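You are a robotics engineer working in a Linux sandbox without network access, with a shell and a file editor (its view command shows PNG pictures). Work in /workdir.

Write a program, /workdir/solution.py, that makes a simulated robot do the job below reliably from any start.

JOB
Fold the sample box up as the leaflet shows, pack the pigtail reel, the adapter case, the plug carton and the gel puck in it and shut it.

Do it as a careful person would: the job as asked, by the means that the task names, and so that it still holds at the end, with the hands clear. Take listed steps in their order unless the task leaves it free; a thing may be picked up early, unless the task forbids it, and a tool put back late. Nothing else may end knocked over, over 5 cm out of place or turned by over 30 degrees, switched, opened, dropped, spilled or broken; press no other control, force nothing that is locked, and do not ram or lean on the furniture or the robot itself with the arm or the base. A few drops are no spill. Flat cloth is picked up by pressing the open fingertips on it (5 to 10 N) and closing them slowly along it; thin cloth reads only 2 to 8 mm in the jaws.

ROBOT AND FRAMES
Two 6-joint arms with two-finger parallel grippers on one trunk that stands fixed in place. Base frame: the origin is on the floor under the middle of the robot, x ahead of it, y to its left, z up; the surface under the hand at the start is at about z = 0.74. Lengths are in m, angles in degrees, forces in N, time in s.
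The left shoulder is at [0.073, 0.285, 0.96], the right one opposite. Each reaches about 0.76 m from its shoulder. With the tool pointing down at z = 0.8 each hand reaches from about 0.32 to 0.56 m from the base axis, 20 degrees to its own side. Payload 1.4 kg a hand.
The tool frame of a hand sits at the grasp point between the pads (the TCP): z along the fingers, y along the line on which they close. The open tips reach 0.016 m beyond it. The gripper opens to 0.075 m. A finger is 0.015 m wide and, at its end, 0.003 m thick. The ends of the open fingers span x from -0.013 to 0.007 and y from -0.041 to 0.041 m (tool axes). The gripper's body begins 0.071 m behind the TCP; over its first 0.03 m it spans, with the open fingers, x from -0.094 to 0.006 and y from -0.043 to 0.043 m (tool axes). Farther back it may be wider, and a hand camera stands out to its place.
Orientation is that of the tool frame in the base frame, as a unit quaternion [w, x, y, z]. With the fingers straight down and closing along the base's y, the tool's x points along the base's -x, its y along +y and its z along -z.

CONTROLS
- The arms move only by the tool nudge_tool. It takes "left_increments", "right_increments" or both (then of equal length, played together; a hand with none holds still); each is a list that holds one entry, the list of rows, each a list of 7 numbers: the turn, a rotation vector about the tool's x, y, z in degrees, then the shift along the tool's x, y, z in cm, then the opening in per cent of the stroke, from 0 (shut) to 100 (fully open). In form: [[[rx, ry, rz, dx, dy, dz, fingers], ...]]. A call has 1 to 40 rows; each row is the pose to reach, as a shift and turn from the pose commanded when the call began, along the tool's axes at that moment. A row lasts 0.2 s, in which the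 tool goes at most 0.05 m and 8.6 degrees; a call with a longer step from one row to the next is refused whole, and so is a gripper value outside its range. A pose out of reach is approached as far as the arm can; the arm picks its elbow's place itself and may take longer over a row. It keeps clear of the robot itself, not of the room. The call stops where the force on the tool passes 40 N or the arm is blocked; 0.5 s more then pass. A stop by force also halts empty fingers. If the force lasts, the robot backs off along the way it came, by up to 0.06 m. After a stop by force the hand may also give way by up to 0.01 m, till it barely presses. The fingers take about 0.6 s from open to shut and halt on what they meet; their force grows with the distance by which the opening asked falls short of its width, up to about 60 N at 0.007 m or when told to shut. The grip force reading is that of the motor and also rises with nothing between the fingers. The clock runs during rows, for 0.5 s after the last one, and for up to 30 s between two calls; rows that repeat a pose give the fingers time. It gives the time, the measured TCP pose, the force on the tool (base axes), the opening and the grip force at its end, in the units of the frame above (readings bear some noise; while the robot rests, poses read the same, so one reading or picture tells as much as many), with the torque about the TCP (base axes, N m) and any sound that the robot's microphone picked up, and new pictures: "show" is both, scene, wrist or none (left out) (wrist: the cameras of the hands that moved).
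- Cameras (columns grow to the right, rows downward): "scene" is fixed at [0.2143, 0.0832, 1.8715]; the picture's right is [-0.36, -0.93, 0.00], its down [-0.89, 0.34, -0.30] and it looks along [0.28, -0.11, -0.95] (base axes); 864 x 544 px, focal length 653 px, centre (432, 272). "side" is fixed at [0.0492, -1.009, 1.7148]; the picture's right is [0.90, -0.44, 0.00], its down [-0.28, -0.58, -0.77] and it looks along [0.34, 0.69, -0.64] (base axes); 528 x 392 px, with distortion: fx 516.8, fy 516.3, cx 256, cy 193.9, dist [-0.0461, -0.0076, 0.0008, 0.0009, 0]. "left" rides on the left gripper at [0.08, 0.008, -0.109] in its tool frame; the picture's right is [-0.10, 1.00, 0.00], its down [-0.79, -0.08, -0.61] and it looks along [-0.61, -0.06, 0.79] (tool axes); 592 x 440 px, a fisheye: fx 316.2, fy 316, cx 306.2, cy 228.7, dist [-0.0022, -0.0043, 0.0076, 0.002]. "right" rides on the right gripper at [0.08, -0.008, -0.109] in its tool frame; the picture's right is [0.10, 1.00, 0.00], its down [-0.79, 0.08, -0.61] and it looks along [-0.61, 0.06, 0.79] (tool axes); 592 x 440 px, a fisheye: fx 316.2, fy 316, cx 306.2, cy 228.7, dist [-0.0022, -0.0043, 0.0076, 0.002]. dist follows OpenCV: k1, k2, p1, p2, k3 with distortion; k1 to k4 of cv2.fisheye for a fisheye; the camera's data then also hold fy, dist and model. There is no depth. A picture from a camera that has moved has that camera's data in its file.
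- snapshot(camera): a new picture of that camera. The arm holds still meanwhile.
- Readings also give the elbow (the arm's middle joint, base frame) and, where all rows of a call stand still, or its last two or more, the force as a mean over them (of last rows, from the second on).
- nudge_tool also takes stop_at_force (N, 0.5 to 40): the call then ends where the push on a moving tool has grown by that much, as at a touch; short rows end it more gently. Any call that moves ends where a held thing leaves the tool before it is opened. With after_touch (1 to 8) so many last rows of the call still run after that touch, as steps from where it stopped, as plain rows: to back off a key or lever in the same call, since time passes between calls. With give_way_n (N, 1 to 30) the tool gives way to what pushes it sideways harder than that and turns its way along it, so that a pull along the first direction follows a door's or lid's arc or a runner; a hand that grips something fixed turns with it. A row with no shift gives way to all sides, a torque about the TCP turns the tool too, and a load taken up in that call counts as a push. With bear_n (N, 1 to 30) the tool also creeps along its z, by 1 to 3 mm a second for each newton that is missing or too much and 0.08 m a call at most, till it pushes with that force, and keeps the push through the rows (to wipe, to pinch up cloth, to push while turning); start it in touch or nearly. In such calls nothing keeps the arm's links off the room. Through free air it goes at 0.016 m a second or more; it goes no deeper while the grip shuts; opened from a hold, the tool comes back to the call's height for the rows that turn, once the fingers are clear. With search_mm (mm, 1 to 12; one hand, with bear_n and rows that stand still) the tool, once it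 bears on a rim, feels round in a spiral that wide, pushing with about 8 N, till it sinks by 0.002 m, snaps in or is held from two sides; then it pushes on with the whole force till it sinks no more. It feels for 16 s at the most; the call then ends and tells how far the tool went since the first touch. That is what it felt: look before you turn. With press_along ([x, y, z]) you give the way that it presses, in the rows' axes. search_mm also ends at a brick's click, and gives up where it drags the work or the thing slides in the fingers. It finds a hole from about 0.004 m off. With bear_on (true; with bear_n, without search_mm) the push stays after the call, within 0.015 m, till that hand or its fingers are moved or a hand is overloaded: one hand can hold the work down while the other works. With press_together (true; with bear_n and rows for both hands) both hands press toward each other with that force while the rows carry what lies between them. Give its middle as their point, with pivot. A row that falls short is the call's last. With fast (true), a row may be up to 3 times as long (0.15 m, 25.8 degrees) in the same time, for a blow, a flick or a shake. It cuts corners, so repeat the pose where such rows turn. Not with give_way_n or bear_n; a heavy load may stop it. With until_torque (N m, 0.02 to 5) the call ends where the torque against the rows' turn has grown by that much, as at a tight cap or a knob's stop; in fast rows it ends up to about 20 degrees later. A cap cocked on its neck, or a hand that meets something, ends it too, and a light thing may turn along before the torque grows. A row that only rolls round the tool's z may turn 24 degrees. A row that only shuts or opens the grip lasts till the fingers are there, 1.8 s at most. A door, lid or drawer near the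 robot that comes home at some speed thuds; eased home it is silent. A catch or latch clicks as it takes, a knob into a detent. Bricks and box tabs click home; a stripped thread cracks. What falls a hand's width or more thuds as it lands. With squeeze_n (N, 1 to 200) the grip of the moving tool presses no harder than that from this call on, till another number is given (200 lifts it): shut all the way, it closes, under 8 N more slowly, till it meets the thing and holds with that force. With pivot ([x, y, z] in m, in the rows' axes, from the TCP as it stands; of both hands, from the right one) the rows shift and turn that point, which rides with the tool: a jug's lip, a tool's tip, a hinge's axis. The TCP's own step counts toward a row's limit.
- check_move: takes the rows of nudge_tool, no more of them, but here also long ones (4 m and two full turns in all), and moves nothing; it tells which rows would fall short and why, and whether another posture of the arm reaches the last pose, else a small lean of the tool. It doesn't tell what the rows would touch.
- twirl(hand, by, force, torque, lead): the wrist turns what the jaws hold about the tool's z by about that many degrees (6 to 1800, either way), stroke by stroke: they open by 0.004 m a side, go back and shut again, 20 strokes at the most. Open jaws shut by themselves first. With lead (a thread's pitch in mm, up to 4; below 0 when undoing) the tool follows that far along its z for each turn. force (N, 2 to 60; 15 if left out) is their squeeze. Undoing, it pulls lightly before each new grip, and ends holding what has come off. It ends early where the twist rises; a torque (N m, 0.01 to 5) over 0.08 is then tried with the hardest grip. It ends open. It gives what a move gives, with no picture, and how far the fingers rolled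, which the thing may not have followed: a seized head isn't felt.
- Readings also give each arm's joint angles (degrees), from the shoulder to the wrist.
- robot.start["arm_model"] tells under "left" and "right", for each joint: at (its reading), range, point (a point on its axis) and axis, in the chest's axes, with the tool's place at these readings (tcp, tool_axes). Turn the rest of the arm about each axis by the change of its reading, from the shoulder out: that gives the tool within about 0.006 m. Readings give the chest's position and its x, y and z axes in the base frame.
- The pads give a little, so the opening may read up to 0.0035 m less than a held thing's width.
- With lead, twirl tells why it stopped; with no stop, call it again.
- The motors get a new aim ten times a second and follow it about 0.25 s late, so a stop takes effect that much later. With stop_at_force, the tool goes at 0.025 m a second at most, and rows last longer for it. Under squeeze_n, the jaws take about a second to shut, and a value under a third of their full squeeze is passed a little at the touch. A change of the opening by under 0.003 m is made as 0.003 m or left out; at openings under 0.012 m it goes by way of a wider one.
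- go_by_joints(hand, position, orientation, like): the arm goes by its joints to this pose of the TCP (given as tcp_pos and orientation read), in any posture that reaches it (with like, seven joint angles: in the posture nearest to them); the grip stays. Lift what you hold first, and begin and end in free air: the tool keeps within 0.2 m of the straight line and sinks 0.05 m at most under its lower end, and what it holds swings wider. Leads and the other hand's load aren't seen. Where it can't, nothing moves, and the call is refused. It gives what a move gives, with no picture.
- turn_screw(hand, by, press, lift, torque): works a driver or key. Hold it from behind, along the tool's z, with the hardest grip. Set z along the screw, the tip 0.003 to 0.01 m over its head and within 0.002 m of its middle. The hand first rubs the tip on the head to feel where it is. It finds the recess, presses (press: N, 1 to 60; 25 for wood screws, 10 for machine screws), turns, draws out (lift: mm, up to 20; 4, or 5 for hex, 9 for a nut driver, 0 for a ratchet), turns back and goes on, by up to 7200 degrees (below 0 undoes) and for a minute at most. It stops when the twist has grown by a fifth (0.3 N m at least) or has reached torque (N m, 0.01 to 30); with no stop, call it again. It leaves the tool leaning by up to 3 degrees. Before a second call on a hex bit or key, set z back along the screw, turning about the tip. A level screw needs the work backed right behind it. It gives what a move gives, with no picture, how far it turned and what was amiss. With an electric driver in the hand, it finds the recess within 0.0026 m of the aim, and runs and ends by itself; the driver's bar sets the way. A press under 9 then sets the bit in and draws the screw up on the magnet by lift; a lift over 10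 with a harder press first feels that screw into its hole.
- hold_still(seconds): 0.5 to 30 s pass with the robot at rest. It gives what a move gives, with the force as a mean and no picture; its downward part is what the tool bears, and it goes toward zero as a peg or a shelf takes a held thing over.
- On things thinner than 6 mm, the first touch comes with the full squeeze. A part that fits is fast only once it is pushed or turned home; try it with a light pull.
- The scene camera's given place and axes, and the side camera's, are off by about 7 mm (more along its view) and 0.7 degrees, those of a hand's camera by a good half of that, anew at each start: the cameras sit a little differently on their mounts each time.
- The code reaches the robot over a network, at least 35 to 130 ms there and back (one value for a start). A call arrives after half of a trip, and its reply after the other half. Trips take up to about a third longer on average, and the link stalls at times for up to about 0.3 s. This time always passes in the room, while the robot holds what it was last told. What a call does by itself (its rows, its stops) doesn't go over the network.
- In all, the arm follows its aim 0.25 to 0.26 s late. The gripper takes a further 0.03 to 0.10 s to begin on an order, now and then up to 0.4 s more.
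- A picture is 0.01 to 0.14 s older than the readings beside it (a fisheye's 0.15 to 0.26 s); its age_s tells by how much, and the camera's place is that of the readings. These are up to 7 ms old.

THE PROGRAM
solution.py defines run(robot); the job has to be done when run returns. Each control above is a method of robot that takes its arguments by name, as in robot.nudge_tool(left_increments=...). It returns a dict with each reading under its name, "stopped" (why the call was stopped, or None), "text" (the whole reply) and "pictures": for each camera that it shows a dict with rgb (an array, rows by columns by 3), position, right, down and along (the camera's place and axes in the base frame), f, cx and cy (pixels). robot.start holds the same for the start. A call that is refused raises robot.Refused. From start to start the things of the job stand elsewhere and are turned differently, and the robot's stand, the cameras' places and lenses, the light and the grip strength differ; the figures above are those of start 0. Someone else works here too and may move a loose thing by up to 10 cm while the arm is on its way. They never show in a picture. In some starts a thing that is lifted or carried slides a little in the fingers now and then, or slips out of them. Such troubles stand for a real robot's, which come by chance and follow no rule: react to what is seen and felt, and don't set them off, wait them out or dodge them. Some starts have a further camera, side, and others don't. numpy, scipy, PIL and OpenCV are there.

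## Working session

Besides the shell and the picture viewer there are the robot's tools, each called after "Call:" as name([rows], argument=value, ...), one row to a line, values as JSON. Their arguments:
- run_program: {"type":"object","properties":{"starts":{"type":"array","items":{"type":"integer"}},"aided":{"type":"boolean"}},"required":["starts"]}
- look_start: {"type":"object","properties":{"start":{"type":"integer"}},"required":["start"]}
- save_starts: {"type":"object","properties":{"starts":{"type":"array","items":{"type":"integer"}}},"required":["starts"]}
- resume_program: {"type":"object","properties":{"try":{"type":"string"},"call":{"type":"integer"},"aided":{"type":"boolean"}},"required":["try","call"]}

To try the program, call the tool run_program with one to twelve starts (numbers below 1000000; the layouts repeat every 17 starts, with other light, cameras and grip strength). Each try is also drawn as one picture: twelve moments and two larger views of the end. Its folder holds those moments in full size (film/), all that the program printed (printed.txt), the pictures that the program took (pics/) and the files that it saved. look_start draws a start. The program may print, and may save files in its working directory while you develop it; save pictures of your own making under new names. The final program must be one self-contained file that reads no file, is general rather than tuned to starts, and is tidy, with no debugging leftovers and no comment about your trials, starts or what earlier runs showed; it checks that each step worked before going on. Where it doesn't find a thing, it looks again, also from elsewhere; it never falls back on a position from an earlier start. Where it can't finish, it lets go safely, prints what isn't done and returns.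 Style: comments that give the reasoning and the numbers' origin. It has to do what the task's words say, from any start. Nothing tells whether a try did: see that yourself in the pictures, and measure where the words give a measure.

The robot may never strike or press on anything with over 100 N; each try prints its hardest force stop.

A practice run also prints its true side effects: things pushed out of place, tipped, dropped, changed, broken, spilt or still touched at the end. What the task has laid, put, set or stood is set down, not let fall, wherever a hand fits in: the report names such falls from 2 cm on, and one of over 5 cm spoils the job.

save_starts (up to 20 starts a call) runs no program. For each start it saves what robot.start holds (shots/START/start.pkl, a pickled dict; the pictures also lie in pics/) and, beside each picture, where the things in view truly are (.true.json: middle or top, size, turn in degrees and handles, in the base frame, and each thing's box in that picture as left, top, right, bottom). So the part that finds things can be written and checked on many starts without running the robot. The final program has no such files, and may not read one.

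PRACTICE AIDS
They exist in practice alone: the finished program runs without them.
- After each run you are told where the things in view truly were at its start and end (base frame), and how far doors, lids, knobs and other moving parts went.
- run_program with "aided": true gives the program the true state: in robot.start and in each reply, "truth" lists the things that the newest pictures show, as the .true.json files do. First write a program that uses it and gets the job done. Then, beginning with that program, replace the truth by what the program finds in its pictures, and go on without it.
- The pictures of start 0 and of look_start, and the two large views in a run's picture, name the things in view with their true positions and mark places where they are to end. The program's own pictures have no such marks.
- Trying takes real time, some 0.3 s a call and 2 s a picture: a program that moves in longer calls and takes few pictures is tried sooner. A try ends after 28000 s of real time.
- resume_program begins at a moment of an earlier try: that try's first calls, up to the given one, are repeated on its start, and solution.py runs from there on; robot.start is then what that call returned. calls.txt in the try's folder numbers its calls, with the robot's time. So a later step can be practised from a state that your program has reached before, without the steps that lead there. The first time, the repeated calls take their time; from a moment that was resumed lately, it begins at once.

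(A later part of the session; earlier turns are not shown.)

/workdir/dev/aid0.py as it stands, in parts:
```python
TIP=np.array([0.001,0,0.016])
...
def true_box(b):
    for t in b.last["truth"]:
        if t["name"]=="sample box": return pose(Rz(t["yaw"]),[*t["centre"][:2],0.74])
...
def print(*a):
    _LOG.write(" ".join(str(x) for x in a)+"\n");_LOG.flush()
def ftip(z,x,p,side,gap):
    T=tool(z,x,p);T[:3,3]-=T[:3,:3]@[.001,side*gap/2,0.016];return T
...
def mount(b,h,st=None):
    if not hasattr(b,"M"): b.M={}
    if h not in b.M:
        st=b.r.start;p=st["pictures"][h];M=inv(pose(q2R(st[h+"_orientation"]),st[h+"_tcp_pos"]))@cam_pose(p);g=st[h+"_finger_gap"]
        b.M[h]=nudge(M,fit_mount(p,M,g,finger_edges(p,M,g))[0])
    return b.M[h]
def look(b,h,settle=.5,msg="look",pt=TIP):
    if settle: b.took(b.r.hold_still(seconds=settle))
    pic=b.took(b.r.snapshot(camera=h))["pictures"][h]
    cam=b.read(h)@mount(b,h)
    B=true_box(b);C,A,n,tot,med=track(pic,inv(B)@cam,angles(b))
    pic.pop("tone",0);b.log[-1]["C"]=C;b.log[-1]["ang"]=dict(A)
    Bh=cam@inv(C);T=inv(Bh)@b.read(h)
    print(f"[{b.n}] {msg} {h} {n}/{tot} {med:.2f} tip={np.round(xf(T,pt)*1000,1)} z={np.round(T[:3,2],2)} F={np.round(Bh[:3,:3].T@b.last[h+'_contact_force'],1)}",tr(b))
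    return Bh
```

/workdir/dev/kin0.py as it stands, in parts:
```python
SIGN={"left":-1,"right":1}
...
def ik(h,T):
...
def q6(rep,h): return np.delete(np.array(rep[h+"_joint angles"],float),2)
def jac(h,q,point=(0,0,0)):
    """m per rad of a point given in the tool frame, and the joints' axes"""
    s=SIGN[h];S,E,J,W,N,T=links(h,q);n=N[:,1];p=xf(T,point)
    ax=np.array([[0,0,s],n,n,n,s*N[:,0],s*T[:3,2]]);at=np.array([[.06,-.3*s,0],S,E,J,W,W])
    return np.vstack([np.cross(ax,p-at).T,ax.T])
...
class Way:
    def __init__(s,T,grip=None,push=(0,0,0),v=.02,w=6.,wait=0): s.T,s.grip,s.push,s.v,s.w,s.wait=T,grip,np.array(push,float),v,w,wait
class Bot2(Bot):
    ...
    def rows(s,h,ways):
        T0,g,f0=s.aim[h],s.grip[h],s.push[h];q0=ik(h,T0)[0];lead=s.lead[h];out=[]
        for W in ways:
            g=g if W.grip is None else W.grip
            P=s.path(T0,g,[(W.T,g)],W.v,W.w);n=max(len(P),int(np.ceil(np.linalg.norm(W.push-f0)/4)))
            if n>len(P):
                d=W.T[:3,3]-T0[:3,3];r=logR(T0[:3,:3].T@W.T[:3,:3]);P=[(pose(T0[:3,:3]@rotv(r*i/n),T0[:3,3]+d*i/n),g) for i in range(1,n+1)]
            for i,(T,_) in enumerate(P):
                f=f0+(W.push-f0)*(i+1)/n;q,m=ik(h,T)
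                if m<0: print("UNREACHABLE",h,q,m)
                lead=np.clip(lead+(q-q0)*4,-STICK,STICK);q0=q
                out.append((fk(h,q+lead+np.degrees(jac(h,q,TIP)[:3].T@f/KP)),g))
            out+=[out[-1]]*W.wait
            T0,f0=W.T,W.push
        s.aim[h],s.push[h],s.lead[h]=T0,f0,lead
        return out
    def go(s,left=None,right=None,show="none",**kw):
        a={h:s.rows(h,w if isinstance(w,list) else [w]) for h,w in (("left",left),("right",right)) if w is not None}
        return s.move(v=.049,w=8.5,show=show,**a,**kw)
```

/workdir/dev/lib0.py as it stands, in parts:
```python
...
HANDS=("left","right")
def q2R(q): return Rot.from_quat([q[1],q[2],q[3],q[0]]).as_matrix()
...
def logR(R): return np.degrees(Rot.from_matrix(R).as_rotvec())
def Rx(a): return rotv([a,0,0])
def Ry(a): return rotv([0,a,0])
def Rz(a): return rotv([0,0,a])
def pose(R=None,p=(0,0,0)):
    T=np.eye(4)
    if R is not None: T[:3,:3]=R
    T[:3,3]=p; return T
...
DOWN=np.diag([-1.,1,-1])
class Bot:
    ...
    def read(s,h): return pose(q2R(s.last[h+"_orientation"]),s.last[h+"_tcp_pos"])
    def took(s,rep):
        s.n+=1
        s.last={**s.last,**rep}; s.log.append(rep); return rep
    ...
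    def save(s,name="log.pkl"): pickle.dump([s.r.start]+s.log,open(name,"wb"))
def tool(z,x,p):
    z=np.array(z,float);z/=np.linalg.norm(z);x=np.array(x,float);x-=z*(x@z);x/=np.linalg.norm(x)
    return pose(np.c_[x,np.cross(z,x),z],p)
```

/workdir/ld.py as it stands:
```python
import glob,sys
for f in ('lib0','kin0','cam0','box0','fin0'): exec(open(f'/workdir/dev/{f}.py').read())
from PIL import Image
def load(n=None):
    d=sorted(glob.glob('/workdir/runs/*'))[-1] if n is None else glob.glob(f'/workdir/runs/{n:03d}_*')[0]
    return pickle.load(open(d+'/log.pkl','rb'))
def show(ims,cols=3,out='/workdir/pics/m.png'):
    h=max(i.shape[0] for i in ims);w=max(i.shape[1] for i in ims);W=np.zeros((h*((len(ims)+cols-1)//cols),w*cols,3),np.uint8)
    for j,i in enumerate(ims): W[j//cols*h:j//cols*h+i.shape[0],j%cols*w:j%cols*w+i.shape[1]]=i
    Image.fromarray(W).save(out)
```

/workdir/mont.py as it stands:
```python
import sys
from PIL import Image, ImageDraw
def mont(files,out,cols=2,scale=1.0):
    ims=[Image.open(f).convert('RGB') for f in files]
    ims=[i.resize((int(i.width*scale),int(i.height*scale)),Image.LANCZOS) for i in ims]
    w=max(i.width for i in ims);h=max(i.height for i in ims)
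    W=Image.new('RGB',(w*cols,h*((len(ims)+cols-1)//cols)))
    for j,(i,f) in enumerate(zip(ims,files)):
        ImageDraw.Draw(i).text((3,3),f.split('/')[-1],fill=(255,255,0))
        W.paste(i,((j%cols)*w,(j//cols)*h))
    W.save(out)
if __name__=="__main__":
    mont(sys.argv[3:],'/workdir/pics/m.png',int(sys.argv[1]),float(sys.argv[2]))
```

```bash
cd /workdir; python3 - <<'E'
s=open('/workdir/dev/kin0.py').read()
s=s.replace("v=.02,w=6.,wait=0): s.T,","v=.02,w=6.,wait=0,at=(.001,0,.016)): s.at=at;s.T,").replace("jac(h,q,TIP)","jac(h,q,W.at)")
open('/workdir/dev/kin0.py','w').write(s)
E
cat > dev/e10.py <<'E'
def run(robot):
    b=Bot2(robot); B=true_box(b); Rb=B[:3,:3];h="left"
    u=np.array([1.,0,0]);up=np.array([0,0,1.]);H=np.array([-.0915,0,.0015]);Bh=B
    a=.022
    def P(tilt,gap,dz=0,f=(0,0,0),grip=None,du=0,**k):
        z=-u*np.sin(np.radians(tilt))-up*np.cos(np.radians(tilt))
        p=H+(a+du)*u+(.0015+dz+max(0,.003*np.sin(np.radians(tilt))))*up
        return Way(Bh@ftip(z,[0,-1,0],p,-1,gap),gap/.075*100 if grip is None else grip,Rb@np.array(f,float),at=(.001,-gap/2,.016),**k)
    def L(m):
        g=b.last[h+"_finger_gap"];Bh=look(b,h,msg=m,pt=[[.001,-g/2,.016],[.001,g/2,.016]]);print("   gap",b.last[h+"_finger_gap"],b.last[h+"_finger_force"]);return Bh
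    G=.074
    b.go(left=P(-2,G,.03));Bh=L("above")
    b.go(left=P(-2,G,.006));Bh=L("near")
    b.go(left=[P(-2,G,0,v=.004),P(-2,G,0,-20*up)]);Bh=L("press")
    b.go(left=[P(-2,.067,0,-20*up,grip=0,wait=4)],squeeze_n=17);L("squeeze")
    for th in (10,20,30,40,50,60):
        t=np.radians(th);d=np.array([a+.045*np.cos(t),.045*np.sin(t)-.002])
        tilt=np.degrees(np.arctan2(d[1],d[0]));g=np.hypot(*d)
        b.go(left=P(tilt,g,0,-21*up+th/15*u,grip=0,w=3));L(f"th {th}")
    b.go(left=P(tilt,G,0,-15*up,wait=3));L("open")
    b.go(left=P(tilt,G,0.03));L("up")
    b.save()
E
sed -i 's/tip={np.round(xf(T,pt)\*1000,1)}/tip={np.round(xf(T,pt)*1000,1).tolist()}/' dev/aid0.py; ./mk e10
```

```text
(no output)
```

Call:
run_program(starts=[8], aided=true)

```text
start 8: the program ran to its end; ended at 33 s after 36 calls; force stops 0; side effects: wb box is still touched; wb box left side is still touched; picture: runs/016_start8/film.png
truly, at the start (base frame, m): sample box middle [0.405, -0.031, 0.741], turned -89.0 degrees; pigtail reel middle [0.48, 0.312, 0.75], turned 4.0 degrees; sample box inside top [0.406, -0.031, 0.743], turned -89.0 degrees; adapter case middle [0.579, -0.227, 0.75], turned -121.0 degrees; plug carton middle [0.269, 0.209, 0.749], turned -17.0 degrees; gel puck middle [0.45, -0.275, 0.749], turned 174.0 degrees; sample box left front ear middle [0.302, 0.082, 0.741], turned to -0.0 degrees (shut 90.0, open 0.0); sample box left side middle [0.403, 0.083, 0.741], turned to 0.0 degrees (shut 90.0, open 0.0); sample box front wall middle [0.305, -0.032, 0.741], turned to -0.0 degrees (shut 90.0, open 0.0); sample box wall top middle [0.279, -0.032, 0.741], turned to -0.0 degrees (shut 90.0, open 0.0); sample box inner wall middle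 [0.254, -0.032, 0.741], turned to 0.0 degrees (shut 90.0, open 0.0); sample box left back ear middle [0.502, 0.084, 0.741], turned to 0.0 degrees (shut 90.0, open 0.0); sample box back wall middle [0.504, -0.03, 0.741], turned to -0.0 degrees (shut 90.0, open 0.0); sample box right front ear middle [0.304, -0.146, 0.741], turned to -0.0 degrees (shut 90.0, open 0.0); sample box left lid wing middle [0.6, 0.076, 0.741], turned to 0.0 degrees (shut 90.0, open 0.0); sample box right side middle [0.406, -0.145, 0.741], turned to 0.0 degrees (shut 90.0, open 0.0)
truly, at the end (base frame, m): sample box middle [0.444, -0.071, 0.742], turned -88.0 degrees; pigtail reel middle [0.48, 0.312, 0.75], turned 4.0 degrees; sample box inside top [0.445, -0.071, 0.743], turned -88.0 degrees; adapter case middle [0.579, -0.227, 0.75], turned -121.0 degrees; plug carton middle [0.269, 0.209, 0.749], turned -17.0 degrees; gel puck middle [0.45, -0.275, 0.749], turned 174.0 degrees; sample box left side middle [0.44, 0.043, 0.745], turned to 8.1 degrees (shut 90.0, open 0.0); sample box left front ear middle [0.339, 0.04, 0.745], turned to 0.0 degrees (shut 90.0, open 0.0); sample box left back ear middle [0.539, 0.046, 0.745], turned to 0.0 degrees (shut 90.0, open 0.0); sample box front wall middle [0.344, -0.074, 0.742], turned to 0.3 degrees (shut 90.0, open 0.0); sample box back wall middle [0.543, -0.068, 0.742], turned to 0.0 degrees (shut 90.0, open 0.0); sample box wall top middle [0.319, -0.074, 0.742], turned to -0.0 degrees (shut 90.0, open 0.0); sample box inner wall middle [0.293, -0.075, 0.742], turned to 0.0 degrees (shut 90.0, open 0.0); sample box left lid wing middle [0.637, 0.039, 0.742], turned to 0.1 degrees (shut 90.0, open 0.0); sample box right side middle [0.447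, -0.185, 0.742], turned to 0.0 degrees (shut 90.0, open 0.0); sample box lid middle [0.637, -0.065, 0.742], turned to -0.0 degrees (shut 90.0, open 0.0)
truly, parts that move: sample box left front ear turns from 90 (shut) to 0 (open) degrees: -0 at the start, -0 to -0 on the way, 0 at the end; sample box left side turns from 90 (shut) to 0 (open) degrees: 0 at the start, 0 to 30.5 on the way, 8.1 at the end; sample box front wall turns from 90 (shut) to 0 (open) degrees: -0 at the start, -0 to 0.3 on the way, 0.3 at the end; sample box wall top turns from 90 (shut) to 0 (open) degrees: -0 at the start, -0 to -0 on the way, -0 at the end; sample box inner wall turns from 90 (shut) to 0 (open) degrees: 0 at the start, 0 to 0 on the way, 0 at the end; sample box left back ear turns from 90 (shut) to 0 (open) degrees: 0 at the start, 0 to 0 on the way, 0 at the end; sample box back wall turns from 90 (shut) to 0 (open) degrees: -0 at the start, -0 to 0.1 on the way, 0 at the end; sample box right front ear turns from 90 (shut) to 0 (open) degrees: -0 at the start, -0 to -0 on the way, -0 at the end
```

```bash
cd /workdir; ./lg
```

```text
[3] above left 144/260 0.08 tip=[[-69.5, -0.2, 31.5], [-144.4, 2.8, 28.9]] z=[ 0.03  0.02 -1.  ] F=[-1.4 -2.5 -0. ] box [0.405, -0.031, 0.741] -89.0 t0
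   gap 0.075 0.0
[6] near left 156/249 0.08 tip=[[-68.9, -4.0, 6.0], [-143.8, -3.7, 3.5]] z=[ 0.03 -0.   -1.  ] F=[0.2 0.3 0.3] box [0.405, -0.031, 0.741] -89.0 t0
   gap 0.075 0.0
[9] press left 152/247 0.09 tip=[[-69.4, -4.0, 3.0], [-144.3, -4.1, 0.3]] z=[ 0.04 -0.01 -1.  ] F=[ 0.5  0.1 23.8] box [0.405, -0.031, 0.741] -89.0 t0
   gap 0.075 0.0
[12] squeeze left 150/250 0.09 tip=[[-69.8, -4.0, 3.0], [-135.8, -4.3, 0.9]] z=[ 0.03 -0.03 -1.  ] F=[-1.6 -2.3 20.8] box [0.405, -0.029, 0.741] -89.0 t0
   gap 0.0661 13.4
[15] th 10 left 142/238 0.11 tip=[[-69.7, -4.0, 3.3], [-135.4, -4.3, 8.2]] z=[-0.07 -0.03 -1.  ] F=[-3.  -1.5 21.9] box [0.405, -0.029, 0.741] -89.0 t0 ls=9.3
   gap 0.0657 10.5
[18] th 20 left 123/201 0.08 tip=[[-69.7, -4.0, 3.5], [-133.4, -4.2, 15.8]] z=[-0.19 -0.04 -0.98] F=[-3.  -0.7 22.5] box [0.405, -0.029, 0.741] -89.0 t0 ls=19.1
   gap 0.0649 13.6
[21] th 30 left 83/155 0.07 tip=[[-82.0, -4.4, 2.6], [-134.4, -4.1, 22.6]] z=[-0.36 -0.04 -0.93] F=[-2.   0.3 18.6] box [0.405, -0.029, 0.741] -89.0 t0 ls=26.0
   gap 0.0473 6.9
[24] th 40 left 55/125 0.09 tip=[[-94.1, -4.6, 4.7], [-129.4, -4.2, 24.5]] z=[-0.49 -0.05 -0.87] F=[-5.4 -1.6 19.7] box [0.405, -0.029, 0.741] -90.0 t0 ls=30.5
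   gap 0.0405 17.1
UNREACHABLE left [ 38.6314  80.5849  27.3308  92.4226 110.279   45.3111] -4.422598434903236
UNREACHABLE left [ 39.2538  87.6531  13.76   100.9516 111.6822  46.5785] -12.951567812770037
UNREACHABLE left [ 39.8528  88.1172  13.76   102.5741 113.0357  47.8812] -14.574120007638271
[27] th 50 left 112/224 0.08 tip=[[-89.3, -4.4, 2.0], [-99.3, -5.2, 6.4]] z=[-0.4   0.14 -0.91] F=[-0.6 -1.4 21.8] box [0.441, -0.063, 0.742] -88.0 t0 ls=6.5
   gap 0.0 24.1
UNREACHABLE left [ 40.4484  88.6485  13.76   104.2431 114.3662  49.2582] -18.298075842890782
UNREACHABLE left [ 41.0195  89.2046  13.76   105.9495 115.643   50.673 ] -25.74808319152888
UNREACHABLE left [ 41.5664  89.7843  13.76   107.6937 116.8656  52.1261] -33.181383309909165
[30] th 60 left 110/213 0.09 tip=[[-93.8, -4.9, 4.6], [-93.8, -4.9, 4.6]] z=[-0.46  0.19 -0.87] F=[ 1.2  2.1 21.4] box [0.441, -0.063, 0.742] -88.0 t0 ls=6.5
   gap 0.0 24.3
UNREACHABLE left [ 41.327   89.5029  13.76   107.8711 116.9895  51.8964] -30.944411986684518
UNREACHABLE left [ 41.0857  89.219   13.76   108.0494 117.1141  51.6642] -28.728263256709297
[33] open left 175/216 0.09 tip=[[-93.9, -5.0, 4.6], [-157.1, -13.6, 41.1]] z=[-0.51  0.18 -0.84] F=[ 4.2  3.2 15.2] box [0.444, -0.071, 0.742] -88.0 t0 ls=8.1
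   gap 0.0735 0.0
UNREACHABLE left [ 41.0839  88.4312  13.76   108.8365 117.1151  51.6625] -29.005117402399307
UNREACHABLE left [ 41.0821  87.6444  13.76   109.6225 117.116   51.6608] -29.384951451235985
UNREACHABLE left [ 41.0803  86.8588  13.76   110.4074 117.1169  51.6591] -29.867550540573106
UNREACHABLE left [ 41.0786  86.0747  13.76   111.1907 117.1178  51.6574] -30.452642539836262
[36] up left 175/216 0.08 tip=[[-93.9, -5.0, 4.6], [-157.1, -13.5, 41.1]] z=[-0.51  0.18 -0.84] F=[ 4.1  2.9 15.3] box [0.444, -0.071, 0.742] -88.0 t0 ls=8.1
   gap 0.0735 0.1
```

```bash
cd /workdir; cat > t10.py <<'E'
exec(open('ld.py').read())
def tip_at(z,x,p):
    T=tool(z,x,p);T[:3,3]-=T[:3,:3]@[.001,0,.016];return T
for zt in (.745,.79,.86,.93):
  print('z',zt)
  for rho in np.arange(.12,.75,.06):
    o=[]
    for side in (0,30,55):
      for roll in (0,90):
        ok=[a for a in range(-80,100,2) if ik('left',(lambda R:pose(R,np.array([.06+rho,.3,zt])-R@[.001,0,.016]))(Ry(-a)@Rx(side)@DOWN@Rz(roll)))[1]>2]
        o.append(f"s{side}r{roll}: {min(ok):4d}..{max(ok):3d}" if ok else f"s{side}r{roll}:      -   ")
    print(f"{rho:.2f}",*o,sep=' | ')
E
python3 t10.py; python3 - <<'E'
import json
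for s in range(17):
    d=json.load(open(f'/workdir/shots/{s}/pics/000_scene.true.json'))['things']
    T={}
    for c in ('scene','left','right','side'):
        try:
            for t in json.load(open(f'/workdir/shots/{s}/pics/000_{c}.true.json'))['things']: T[t['name']]=t
        except FileNotFoundError: pass
    print(s,*[f"{n.split()[-1]} {T[n]['centre'][0]:.2f},{T[n]['centre'][1]:.2f},{T[n]['yaw']:.0f}" if n in T else n+'?' for n in ('sample box','pigtail reel','plug carton','adapter case','gel puck')],sep=' | ')
print([n for n in T if not n.startswith('sample box')])
E
```

```text
z 0.745
0.12 | s0r0:  -76.. 12 | s0r90:  -76.. 98 | s30r0:  -76.. 54 | s30r90:  -78.. 98 | s55r0:  -80.. 46 | s55r90:  -80.. 98
0.18 | s0r0:  -62.. 26 | s0r90:  -62.. 86 | s30r0:  -62.. 74 | s30r90:  -64.. 94 | s55r0:  -60.. 58 | s55r90:  -68.. 96
0.24 | s0r0:  -48.. 38 | s0r90:  -52.. 30 | s30r0:  -48.. 66 | s30r90:  -52.. 76 | s55r0:  -44.. 70 | s55r90:  -52.. 90
0.30 | s0r0:  -38.. 56 | s0r90:  -42.. 48 | s30r0:  -36.. 66 | s30r90:  -42.. 68 | s55r0:  -28.. 82 | s55r90:  -38.. 84
0.36 | s0r0:  -26.. 60 | s0r90:  -32.. 56 | s30r0:  -24.. 68 | s30r90:  -30.. 70 | s55r0:  -16.. 86 | s55r90:  -24.. 86
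0.42 | s0r0:  -14.. 66 | s0r90:  -22.. 62 | s30r0:  -12.. 74 | s30r90:  -20.. 74 | s55r0:   -2.. 84 | s55r90:  -10.. 86
0.48 | s0r0:    0.. 74 | s0r90:  -10.. 70 | s30r0:    2.. 78 | s30r90:   -6.. 80 | s55r0:   16.. 88 | s55r90:    8.. 90
0.54 | s0r0:   12.. 80 | s0r90:    4.. 76 | s30r0:   18.. 84 | s30r90:   10.. 88 | s55r0:   34.. 92 | s55r90:   34.. 98
0.60 | s0r0:   26.. 88 | s0r90:   16.. 86 | s30r0:   32.. 92 | s30r90:   26.. 98 | s55r0:   52.. 98 | s55r90:   64.. 90
0.66 | s0r0:   40.. 98 | s0r90:   30.. 98 | s30r0:   48.. 98 | s30r90:   48.. 98 | s55r0:   76.. 94 | s55r90:      -   
0.72 | s0r0:   56.. 98 | s0r90:   48.. 98 | s30r0:   70.. 98 | s30r90:      -    | s55r0:      -    | s55r90:      -   
z 0.79
0.12 | s0r0:  -74.. 22 | s0r90:  -70.. 98 | s30r0:  -74.. 54 | s30r90:  -74.. 98 | s55r0:  -78.. 46 | s55r90:  -80.. 98
0.18 | s0r0:  -58.. 32 | s0r90:  -58.. 86 | s30r0:  -58.. 74 | s30r90:  -60.. 94 | s55r0:  -56.. 58 | s55r90:  -64.. 94
0.24 | s0r0:  -46.. 42 | s0r90:  -46.. 34 | s30r0:  -44.. 58 | s30r90:  -48.. 78 | s55r0:  -38.. 70 | s55r90:  -48.. 88
0.30 | s0r0:  -34.. 54 | s0r90:  -36.. 48 | s30r0:  -32.. 70 | s30r90:  -36.. 72 | s55r0:  -24.. 82 | s55r90:  -34.. 84
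0.36 | s0r0:  -24.. 66 | s0r90:  -28.. 60 | s30r0:  -22.. 72 | s30r90:  -26.. 72 | s55r0:  -12.. 86 | s55r90:  -20.. 86
0.42 | s0r0:  -12.. 72 | s0r90:  -18.. 66 | s30r0:  -10.. 76 | s30r90:  -16.. 76 | s55r0:    0.. 86 | s55r90:   -8.. 88
0.48 | s0r0:    0.. 76 | s0r90:   -8.. 72 | s30r0:    4.. 82 | s30r90:   -6.. 82 | s55r0:   14.. 88 | s55r90:    8.. 90
0.54 | s0r0:   14.. 84 | s0r90:    4.. 80 | s30r0:   18.. 88 | s30r90:   10.. 88 | s55r0:   32.. 94 | s55r90:   32.. 98
0.60 | s0r0:   28.. 90 | s0r90:   18.. 88 | s30r0:   32.. 94 | s30r90:   26.. 98 | s55r0:   50.. 98 | s55r90:   58.. 98
0.66 | s0r0:   40.. 98 | s0r90:   32.. 98 | s30r0:   48.. 98 | s30r90:   46.. 98 | s55r0:   72.. 98 | s55r90:      -   
0.72 | s0r0:   56.. 98 | s0r90:   48.. 98 | s30r0:   68.. 98 | s30r90:      -    | s55r0:      -    | s55r90:      -   
z 0.86
0.12 | s0r0:  -62.. 40 | s0r90:  -54.. 98 | s30r0:  -60.. 54 | s30r90:  -58.. 98 | s55r0:  -60.. 46 | s55r90:  -62.. 98
0.18 | s0r0:  -46.. 52 | s0r90:  -44.. 42 | s30r0:  -44.. 74 | s30r90:  -46.. 94 | s55r0:  -38.. 58 | s55r90:  -46.. 88
0.24 | s0r0:  -34.. 54 | s0r90:  -36.. 44 | s30r0:  -34.. 66 | s30r90:  -36.. 82 | s55r0:  -24.. 70 | s55r90:  -32.. 86
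0.30 | s0r0:  -26.. 62 | s0r90:  -28.. 54 | s30r0:  -24.. 76 | s30r90:  -28.. 78 | s55r0:  -14.. 82 | s55r90:  -22.. 84
0.36 | s0r0:  -16.. 76 | s0r90:  -20.. 70 | s30r0:  -14.. 80 | s30r90:  -18.. 78 | s55r0:   -4.. 88 | s55r90:  -10.. 88
0.42 | s0r0:   -6.. 80 | s0r90:  -12.. 74 | s30r0:   -4.. 84 | s30r90:  -10.. 82 | s55r0:    6.. 88 | s55r90:    0.. 88
0.48 | s0r0:    4.. 84 | s0r90:   -4.. 78 | s30r0:    8.. 88 | s30r90:    0.. 86 | s55r0:   18.. 92 | s55r90:   12.. 92
0.54 | s0r0:   18.. 88 | s0r90:    8.. 84 | s30r0:   22.. 92 | s30r90:   14.. 92 | s55r0:   36.. 96 | s55r90:   32.. 98
0.60 | s0r0:   30.. 96 | s0r90:   20.. 92 | s30r0:   36.. 98 | s30r90:   30.. 98 | s55r0:   52.. 98 | s55r90:   56.. 98
0.66 | s0r0:   44.. 98 | s0r90:   34.. 98 | s30r0:   50.. 98 | s30r90:   46.. 98 | s55r0:   70.. 98 | s55r90:      -   
0.72 | s0r0:   58.. 98 | s0r90:   50.. 98 | s30r0:   68.. 98 | s30r90:   76.. 88 | s55r0:      -    | s55r90:      -   
z 0.93
0.12 | s0r0:  -32.. 48 | s0r90:  -22.. 98 | s30r0:  -26.. 42 | s30r90:  -22.. 92 | s55r0:      -    | s55r90:  -14.. 66
0.18 | s0r0:  -26.. 60 | s0r90:  -22.. 72 | s30r0:  -22.. 74 | s30r90:  -20.. 88 | s55r0:    0.. 50 | s55r90:  -12.. 74
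0.24 | s0r0:  -20.. 70 | s0r90:  -20.. 62 | s30r0:  -16.. 78 | s30r90:  -18.. 82 | s55r0:    0.. 70 | s55r90:   -8.. 80
0.30 | s0r0:  -14.. 74 | s0r90:  -14.. 64 | s30r0:  -10.. 82 | s30r90:  -14.. 84 | s55r0:    4.. 82 | s55r90:   -2.. 84
0.36 | s0r0:   -6.. 84 | s0r90:  -10.. 80 | s30r0:   -4.. 88 | s30r90:   -8.. 86 | s55r0:   10.. 90 | s55r90:    2.. 90
0.42 | s0r0:    2.. 88 | s0r90:   -4.. 82 | s30r0:    4.. 90 | s30r90:   -2.. 88 | s55r0:   16.. 92 | s55r90:   10.. 92
0.48 | s0r0:   12.. 92 | s0r90:    4.. 86 | s30r0:   14.. 94 | s30r90:    6.. 92 | s55r0:   26.. 94 | s55r90:   20.. 94
0.54 | s0r0:   24.. 96 | s0r90:   14.. 92 | s30r0:   28.. 98 | s30r90:   18.. 98 | s55r0:   40.. 98 | s55r90:   36.. 98
0.60 | s0r0:   36.. 98 | s0r90:   26.. 98 | s30r0:   40.. 98 | s30r90:   34.. 98 | s55r0:   56.. 98 | s55r90:   58.. 98
0.66 | s0r0:   48.. 98 | s0r90:   38.. 98 | s30r0:   54.. 98 | s30r90:   50.. 98 | s55r0:   74.. 98 | s55r90:      -   
0.72 | s0r0:   62.. 98 | s0r90:   54.. 98 | s30r0:   70.. 98 | s30r90:   76.. 98 | s55r0:      -    | s55r90:      -   
0 | box 0.45,-0.21,54 | reel 0.55,0.10,29 | carton 0.38,0.17,158 | case 0.53,-0.44,-168 | puck 0.67,-0.26,-117
1 | box 0.44,-0.01,-73 | reel 0.51,0.22,156 | carton 0.36,0.27,-146 | case 0.56,-0.19,-126 | puck 0.50,-0.32,-162
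2 | box 0.42,-0.09,-99 | reel 0.40,0.24,-93 | carton 0.32,0.15,-150 | case 0.57,-0.29,21 | puck 0.41,-0.31,147
3 | box 0.44,-0.00,-111 | reel 0.44,0.24,174 | carton 0.51,0.40,-147 | case 0.43,-0.38,-8 | puck 0.65,-0.26,160
4 | box 0.46,-0.12,71 | reel 0.42,0.24,-17 | carton 0.35,0.10,-21 | case 0.39,-0.46,81 | puck 0.23,-0.30,-26
5 | box 0.41,0.19,-144 | reel 0.54,0.43,171 | carton 0.40,0.44,179 | case 0.53,-0.16,7 | puck 0.51,-0.26,-139
6 | box 0.40,0.06,-121 | reel 0.66,0.16,-14 | carton 0.34,0.41,129 | case 0.55,-0.33,-127 | puck 0.45,-0.27,93
7 | box 0.37,-0.05,-63 | reel 0.51,0.29,-121 | carton 0.42,0.21,70 | case 0.55,-0.23,85 | puck 0.29,-0.28,16
8 | box 0.41,-0.03,-89 | reel 0.48,0.31,4 | carton 0.27,0.21,-17 | case 0.58,-0.23,-121 | puck 0.45,-0.28,174
9 | box 0.35,0.04,-78 | reel 0.47,0.40,-79 | carton 0.28,0.24,-20 | case 0.53,-0.19,-75 | puck 0.44,-0.24,95
10 | box 0.47,-0.09,-123 | reel 0.55,0.11,-48 | carton 0.45,0.20,141 | case 0.48,-0.34,-73 | puck 0.40,-0.35,-19
11 | box 0.44,-0.09,-111 | reel 0.31,0.14,139 | carton 0.48,0.10,158 | case 0.42,-0.49,143 | puck 0.51,-0.33,-162
12 | box 0.37,-0.14,-65 | reel 0.40,0.17,39 | carton 0.35,0.07,-70 | case 0.53,-0.33,129 | puck 0.45,-0.31,85
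13 | box 0.34,-0.07,-90 | reel 0.51,0.26,164 | carton 0.25,0.15,-80 | case 0.43,-0.28,-165 | puck 0.23,-0.27,55
14 | box 0.50,0.05,88 | reel 0.45,0.32,90 | carton 0.34,0.27,-139 | case 0.39,-0.26,51 | puck 0.49,-0.14,-25
15 | box 0.44,-0.01,-107 | reel 0.54,0.18,21 | carton 0.42,0.19,-15 | case 0.48,-0.26,-163 | puck 0.35,-0.30,100
16 | box 0.44,0.06,-79 | reel 0.58,0.30,-98 | carton 0.31,0.24,143 | case 0.45,-0.14,108 | puck 0.68,-0.11,14
['pigtail reel', 'adapter case', 'plug carton', 'gel puck']
```

```bash
cd /workdir; ls runs/016_start8; head -12 runs/016_start8/calls.txt | cut -c1-200; wc -l runs/016_start8/calls.txt; python3 mont.py 3 0.8 $(ls runs/016_start8/pics/*left.png | sed -n '4,9p')
```

```text
calls.txt
film
film.png
log.pkl
log.txt
pics
printed.txt
solution.py
1 3.2 s nudge_tool
2 4.2 s hold_still
3 4.2 s snapshot
4 5.3 s nudge_tool
5 6.3 s hold_still
6 6.4 s snapshot
7 8.4 s nudge_tool
8 9.4 s hold_still
9 9.4 s snapshot
10 11.1 s nudge_tool
11 12.1 s hold_still
12 12.1 s snapshot
36 runs/016_start8/calls.txt
```

View /workdir/pics/m.png

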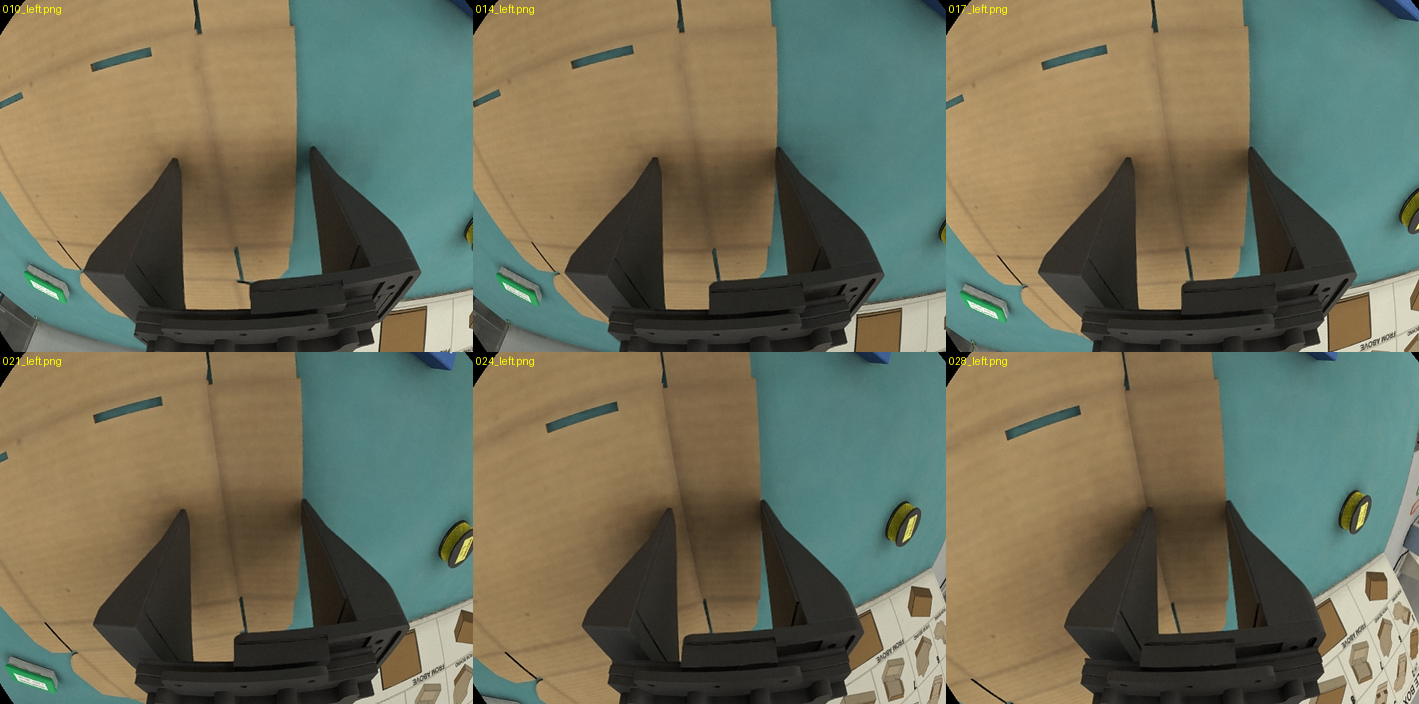

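```bash
cd /workdir; cat >> dev/aid0.py <<'E'
def mark(b,name):
    if "time" not in b.log[-1] or "left_tcp_pos" not in b.log[-1]: b.took(b.r.hold_still(seconds=.5))
    for h in HANDS: mount(b,h)
    st={k:v for k,v in b.__dict__.items() if k not in("r","log")};st["last"]={k:v for k,v in b.last.items() if k!="pictures"}
    pickle.dump(st,open(f"ck_{name}.pkl","wb"));print(f"=== mark {name} call {b.n}")
def stages(robot,fs):
    b=Bot2(robot)
    if robot.start["time"]>1:
        d,name=open("/workdir/resume.txt").read().split()
        b.__dict__.update(pickle.load(open(f"/workdir/runs/{d}/ck_{name}.pkl","rb")))
        fs=fs[[n for n,_ in fs].index(name)+1:]
    try:
        for n,f in fs: f(b);mark(b,n)
    except Exception:
        import traceback;print(traceback.format_exc())
    b.save()
UP=np.array([0,0,1.])
def sind(a): return np.sin(np.radians(a))
def cosd(a): return np.cos(np.radians(a))
OTHER={"left":"right","right":"left"}
def tips(b,h,m,settle=.5):
    g=b.last[h+"_finger_gap"];b.B=getattr(b,"B",{})
    b.B[h]=look(b,h,settle,msg=m+f" g={g*1000:.1f}/{b.last[h+'_finger_force']}",pt=[[.001,-g/2,.016],[.001,g/2,.016]] if g>.005 else TIP);return b.B[h]
def park(b,h):
    T=b.aim[h].copy();T[2,3]=max(T[2,3],.88)
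    b.go(**{h:[Way(T,v=.03),Way(pose(Ry(-15)@DOWN,[.36,-SIGN[h]*.27,.92]),100,v=.04,w=8)]})
E
cat > dev/e11.py <<'E'
def buckle(b,h,s):
    B=true_box(b);Rb=B[:3,:3];b.B=getattr(b,"B",{});b.B[h]=B
    u=np.array([-s,0,0.]);H=np.array([.0915*s,-.03,.0015]);a=.006;lean=10
    def P(tilt,gap,dz=0,f=(0,0,0),grip=None,**k):
        y=-u*cosd(tilt)+UP*sind(tilt);z=(-u*sind(tilt)-UP*cosd(tilt))*cosd(lean)+np.array([0,sind(lean),0])
        x=np.cross(y,z);x*=-np.sign(x[1])
        p=H+a*u+(.0022+dz+max(0,.003*sind(tilt)))*UP
        return Way(b.B[h]@ftip(z,x,p,s,gap),gap/.075*100 if grip is None else grip,Rb@np.array(f,float),at=(.001,s*gap/2,.016),**k)
    go=lambda w,**k:b.go(**{h:w},**k)
    G=.060
    go(P(-2.5,G,.07,v=.035));go(P(-2.5,G,.03));tips(b,h,"above")
    go(P(-2.5,G,.006));tips(b,h,"near")
    go([P(-2.5,G,0,v=.004),P(-2.5,G,0,-24*UP)]);tips(b,h,"press")
    go([P(-2.5,.051,0,-24*UP+2*u,grip=0,wait=4)],squeeze_n=16);tips(b,h,"squeeze")
    for th in (12,24,36,48):
        d=np.array([a+.045*cosd(th),.045*sind(th)-.002])
        tilt=np.degrees(np.arctan2(d[1],d[0]));g=np.hypot(*d)
        go(P(tilt,g,0,-24*UP+5*u,grip=0,w=3));tips(b,h,f"th {th}")
    go(P(tilt,.062,0,-12*UP,wait=3));tips(b,h,"open")
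    go(P(tilt,.062,0.04));park(b,h)
def fold(b,h,s):
    B=true_box(b);Rb=B[:3,:3];b.B[h]=B;n="rs" if s>0 else "ls"
    u=np.array([-s,0,0.]);H=np.array([.0915*s,-.02,.0015]);lean=8
    def P(th,r,gap,grip=None,f=(0,0,0),off=(0,0,0),**k):
        e=-u*cosd(th)+UP*sind(th);z=-e*cosd(lean)+np.array([0,sind(lean),0]);x=np.cross(np.cross(e,[0,1,0]),z);x*=-np.sign(x[1])
        return Way(b.B[h]@tip_at(z,x,H+r*e+off),gap/.075*100 if grip is None else grip,Rb@np.array(f,float),**k)
    go=lambda w,**k:b.go(**{h:w},**k)
    t0=45;G=.030
    lowtip=lambda d:(H-.052*u+.002*UP+d)+(u*sind(t0)+UP*cosd(t0))*(G/2+.002)-H
    go(P(t0,0,G,off=lowtip(.06*UP),v=.035));tips(b,h,"above")
    go(P(t0,0,G,off=lowtip(.01*UP-.004*u)));tips(b,h,"near")
    go([P(t0,0,G,off=lowtip(0*UP),v=.005),P(t0,0,G,off=lowtip(.022*u+.001*UP),v=.005)]);tips(b,h,"under")
    go(P(t0,.02,0,wait=5),squeeze_n=40);tips(b,h,"shut")
    for th in (60,75,90,105,115):
        go(P(th,.02,0,f=-4*UP,w=4));tips(b,h,f"th {th}")
    go(P(92,.02,0,f=-2*UP,w=4));tips(b,h,"back")
    go(P(92,.02,.03,wait=3));tips(b,h,"open")
    go(P(92,.07,.03));tips(b,h,"out");park(b,h)
def run(robot):
    stages(robot,[("park",lambda b:park(b,"left")),("bl",lambda b:buckle(b,"right",-1)),("fl",lambda b:fold(b,"left",-1))])
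E
./mk e11
```

```text
(no output)
```

Call:
run_program(starts=[8], aided=true)

```text
start 8: the program ran to its end; ended at 24 s after 21 calls; force stops 0; side effects: none; picture: runs/017_start8/film.png
truly, at the start (base frame, m): sample box middle [0.405, -0.031, 0.741], turned -89.0 degrees; pigtail reel middle [0.48, 0.312, 0.75], turned 4.0 degrees; sample box inside top [0.406, -0.031, 0.743], turned -89.0 degrees; adapter case middle [0.579, -0.227, 0.75], turned -121.0 degrees; plug carton middle [0.269, 0.209, 0.749], turned -17.0 degrees; gel puck middle [0.45, -0.275, 0.749], turned 174.0 degrees; sample box left front ear middle [0.302, 0.082, 0.741], turned to -0.0 degrees (shut 90.0, open 0.0); sample box left side middle [0.403, 0.083, 0.741], turned to 0.0 degrees (shut 90.0, open 0.0); sample box front wall middle [0.305, -0.032, 0.741], turned to -0.0 degrees (shut 90.0, open 0.0); sample box wall top middle [0.279, -0.032, 0.741], turned to -0.0 degrees (shut 90.0, open 0.0); sample box inner wall middle [0.254, -0.032, 0.741], turned to 0.0 degrees (shut 90.0, open 0.0); sample box left back ear middle [0.502, 0.084, 0.741], turned to 0.0 degrees (shut 90.0, open 0.0); sample box back wall middle [0.504, -0.03, 0.741], turned to -0.0 degrees (shut 90.0, open 0.0); sample box right front ear middle [0.304, -0.146, 0.741], turned to -0.0 degrees (shut 90.0, open 0.0); sample box left lid wing middle [0.6, 0.076, 0.741], turned to 0.0 degrees (shut 90.0, open 0.0); sample box right side middle [0.406, -0.145, 0.741], turned to 0.0 degrees (shut 90.0, open 0.0)
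truly, at the end (base frame, m): sample box middle [0.404, -0.032, 0.742], turned -90.0 degrees; pigtail reel middle [0.48, 0.312, 0.75], turned 4.0 degrees; sample box inside top [0.406, -0.032, 0.743], turned -90.0 degrees; adapter case middle [0.579, -0.227, 0.75], turned -121.0 degrees; plug carton middle [0.269, 0.209, 0.749], turned -17.0 degrees; gel puck middle [0.45, -0.275, 0.749], turned 174.0 degrees; sample box left side middle [0.403, 0.081, 0.745], turned to 9.6 degrees (shut 90.0, open 0.0); sample box left front ear middle [0.301, 0.08, 0.745], turned to 0.0 degrees (shut 90.0, open 0.0); sample box front wall middle [0.305, -0.033, 0.742], turned to 0.1 degrees (shut 90.0, open 0.0); sample box wall top middle [0.279, -0.034, 0.742], turned to -0.0 degrees (shut 90.0, open 0.0); sample box left back ear middle [0.502, 0.082, 0.745], turned to 0.0 degrees (shut 90.0, open 0.0); sample box inner wall middle [0.253, -0.034, 0.742], turned to -0.0 degrees (shut 90.0, open 0.0); sample box back wall middle [0.503, -0.032, 0.742], turned to -0.0 degrees (shut 90.0, open 0.0); sample box right side middle [0.405, -0.147, 0.742], turned to 0.0 degrees (shut 90.0, open 0.0); sample box right front ear middle [0.303, -0.147, 0.741], turned to 0.0 degrees (shut 90.0, open 0.0); sample box left lid wing middle [0.599, 0.073, 0.742], turned to 0.0 degrees (shut 90.0, open 0.0)
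truly, parts that move: sample box left front ear turns from 90 (shut) to 0 (open) degrees: -0 at the start, -0 to -0 on the way, 0 at the end; sample box left side turns from 90 (shut) to 0 (open) degrees: 0 at the start, 0 to 24.9 on the way, 9.6 at the end; sample box front wall turns from 90 (shut) to 0 (open) degrees: -0 at the start, -0 to 0.1 on the way, 0.1 at the end; sample box wall top turns from 90 (shut) to 0 (open) degrees: -0 at the start, -0 to -0 on the way, -0 at the end; sample box inner wall turns from 90 (shut) to 0 (open) degrees: 0 at the start, 0 to 0 on the way, -0 at the end; sample box left back ear turns from 90 (shut) to 0 (open) degrees: 0 at the start, 0 to 0 on the way, 0 at the end; sample box back wall turns from 90 (shut) to 0 (open) degrees: -0 at the start, -0 to -0 on the way, -0 at the end; sample box right front ear turns from 90 (shut) to 0 (open) degrees: -0 at the start, -0 to -0 on the way, 0 at the end
```

```bash
cd /workdir; ./lg
```

```text
=== mark park call 1
[5] above g=60.1/0.0 right 165/268 0.07 tip=[[-69.3, -29.1, 27.9], [-129.2, -26.6, 23.1]] z=[ 0.08  0.13 -0.99] F=[-0.1  0.5  0.8] box [0.405, -0.031, 0.741] -89.0 t0
[8] near g=60.1/0.1 right 158/254 0.08 tip=[[-83.3, -28.2, 9.3], [-143.4, -28.2, 6.5]] z=[ 0.05  0.17 -0.98] F=[-0.  -0.3  0.9] box [0.405, -0.031, 0.741] -89.0 t0
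[11] press g=59.8/0.1 right 148/247 0.08 tip=[[-83.3, -28.3, 3.9], [-143.1, -28.4, 1.3]] z=[ 0.04  0.17 -0.98] F=[ 2.1  1.6 25.3] box [0.405, -0.031, 0.741] -89.0 t0
[14] squeeze g=52.1/16.7 right 158/251 0.09 tip=[[-83.9, -28.4, 3.9], [-136.0, -28.7, 1.7]] z=[ 0.04  0.18 -0.98] F=[-3.6  2.7 22.7] box [0.404, -0.029, 0.741] -90.0 t0
[17] th 12 g=51.7/14.1 right 143/231 0.10 tip=[[-83.7, -28.4, 4.1], [-134.9, -28.6, 11.4]] z=[-0.14  0.18 -0.97] F=[-7.   3.1 22.7] box [0.404, -0.029, 0.741] -90.0 t0 ls=12.8
[20] th 24 g=50.8/8.8 right 137/218 0.10 tip=[[-84.2, -28.3, 4.3], [-132.3, -28.6, 20.6]] z=[-0.32  0.18 -0.93] F=[-7.6  2.1 21.2] box [0.404, -0.03, 0.741] -90.0 t0 ls=24.9
STOP 21 stopped in row 4 (right hand): the arm was blocked (hand on something outside); the commanded pose is now the measured one
```

```bash
cd /workdir; cat > t11.py <<'E'
exec(open('ld.py').read())
for n in range(2,18):
    try: L=load(n)
    except Exception as e: continue
    o=[]
    for i,r in enumerate(L):
        if 'cmd' in r:
            for h in HANDS:
                T=pose(q2R(r[h+'_orientation']),r[h+'_tcp_pos']);C=r['cmd'][h];dq=ik(h,C)[0]-q6(r,h)
                d=np.linalg.norm(T[:3,3]-C[:3,3])*1000
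                if ik(h,C)[1]>0: o.append((d,i,h,np.linalg.norm(logR(T[:3,:3].T@C[:3,:3])),np.round(dq,1),r['stopped'] and r['stopped'][:60]))
    o.sort(key=lambda x:-x[0])
    for x in o[:2]:
        if x[0]>45: print(n,*[np.round(v,1) if isinstance(v,float) else v for v in x])
print(L[-1]['text'][:900])
E
python3 t11.py
```

```text
8 66.2 20 left 12.1 [ 2.2 -2.5 -2.8 -4.1 -7.7  2.1] None
8 62.4 2 right 8.6 [ 0.1  5.3  2.8 -1.3  5.4 -0.7] None
9 104.1 15 left 20.2 [  3.5  -3.2  -3.6  -8.7 -13.4   3.1] None
9 92.7 2 right 14.1 [ 0.3  7.6  4.  -1.   9.8 -1.5] None
10 90.3 18 right 14.8 [ 0.4  7.2  3.7 -1.2 11.4 -1.8] None
10 90.2 19 right 14.9 [ 0.4  7.2  3.7 -1.2 11.5 -1.8] None
11 141.0 18 left 27.9 [ 10.5   8.6  -6.  -19.6 -23.9   9.3] None
11 135.8 7 left 26.8 [  4.8  -4.4  -3.7 -12.  -18.2   4.7] None
12 82.4 6 left 12.5 [ 2.7  1.2 -6.7 -6.9 -3.2  5.5] None
12 78.1 7 left 12.0 [ 2.2  1.2 -6.4 -6.7 -3.1  4.8] None
13 63.5 2 right 9.9 [ 0.2  5.2  2.8 -0.6  7.  -1.1] None
13 63.4 11 right 10.2 [ 0.3  5.1  2.7 -0.5  7.3 -1.1] None
15 74.3 20 left 13.9 [ 1.4 -2.4 -3.5 -7.7 -3.4  1.8] None
15 72.7 23 left 13.8 [ 0.6 -2.4 -3.3 -8.  -3.2  1.5] None
16 81.3 22 left 9.0 [  1.3   7.   -0.9 -13.3  -2.9   3.7] None
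16 74.8 25 left 5.6 [ 0.4  8.5 -0.3 -3.9 -3.5  3.8] None
17 160.9 21 right 28.5 [-0.7  7.6  6.1 14.2  7.7 -3. ] stopped in row 4 (right hand): the arm was blocked (hand on 
17 148.4 18 right 25.3 [-1.8  7.4  6.5 10.7  5.5 -3. ] None
time: 23.5
left_tcp_pos: [0.3573, 0.2715, 0.9195]
left_orientation: [0.129, -0.003, 0.992, 0.001]
left_contact_force: [-0.3, 0.1, 0.4]
left_wrist_torque: [0.0, 0.0, -0.02]
left_finger_gap: 0.075
left_finger_force: 0.1
left_joint angles: [5.5, 3.4, 0.0, 114.3, 47.7, 91.6, 5.6]
left_elbow: [0.0951, 0.296, 1.224]
right_tcp_pos: [0.3678, 0.0664, 0.7686]
right_orientation: [0.105, 0.001, 0.962, 0.25]
right_contact_force: [1.1, 0.7, -1.3]
right_wrist_torque: [-0.05, 0.04, 0.03]
right_finger_gap: 0.0166
right_finger_force: 0.1
right_joint angles: [41.8, 43.4, 0.0, 102.0, 5.6, 77.0, 45.3]
right_elbow: [0.21, -0.1659, 1.1519]
right joints allow a turn about the tool's z of: [70.0, -170.0]
chest position: [-0.0001, -0.0002, 0.9601]
chest axes: [[1.0, -0.0002, 0.0], [0.0002, 1.0, 0.0001], [0.0, -0.0001, 1.0]]
stops so far: 1
stopped in row 4 (right hand): the arm was blocked (hand on something outs
```

```bash
cd /workdir; python3 - <<'E'
exec(open('/workdir/ld.py').read())
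ims=[]
for s in (8,13):
    st=pickle.load(open(f'shots/{s}/start.pkl','rb'))
    p=st['pictures']['scene'];ims.append(p['rgb'])
    if 'side' in st['pictures']: ims.append(cv2.resize(st['pictures']['side']['rgb'],None,fx=1.38,fy=1.38))
show(ims,2)
E
```

```text
(no output)
```

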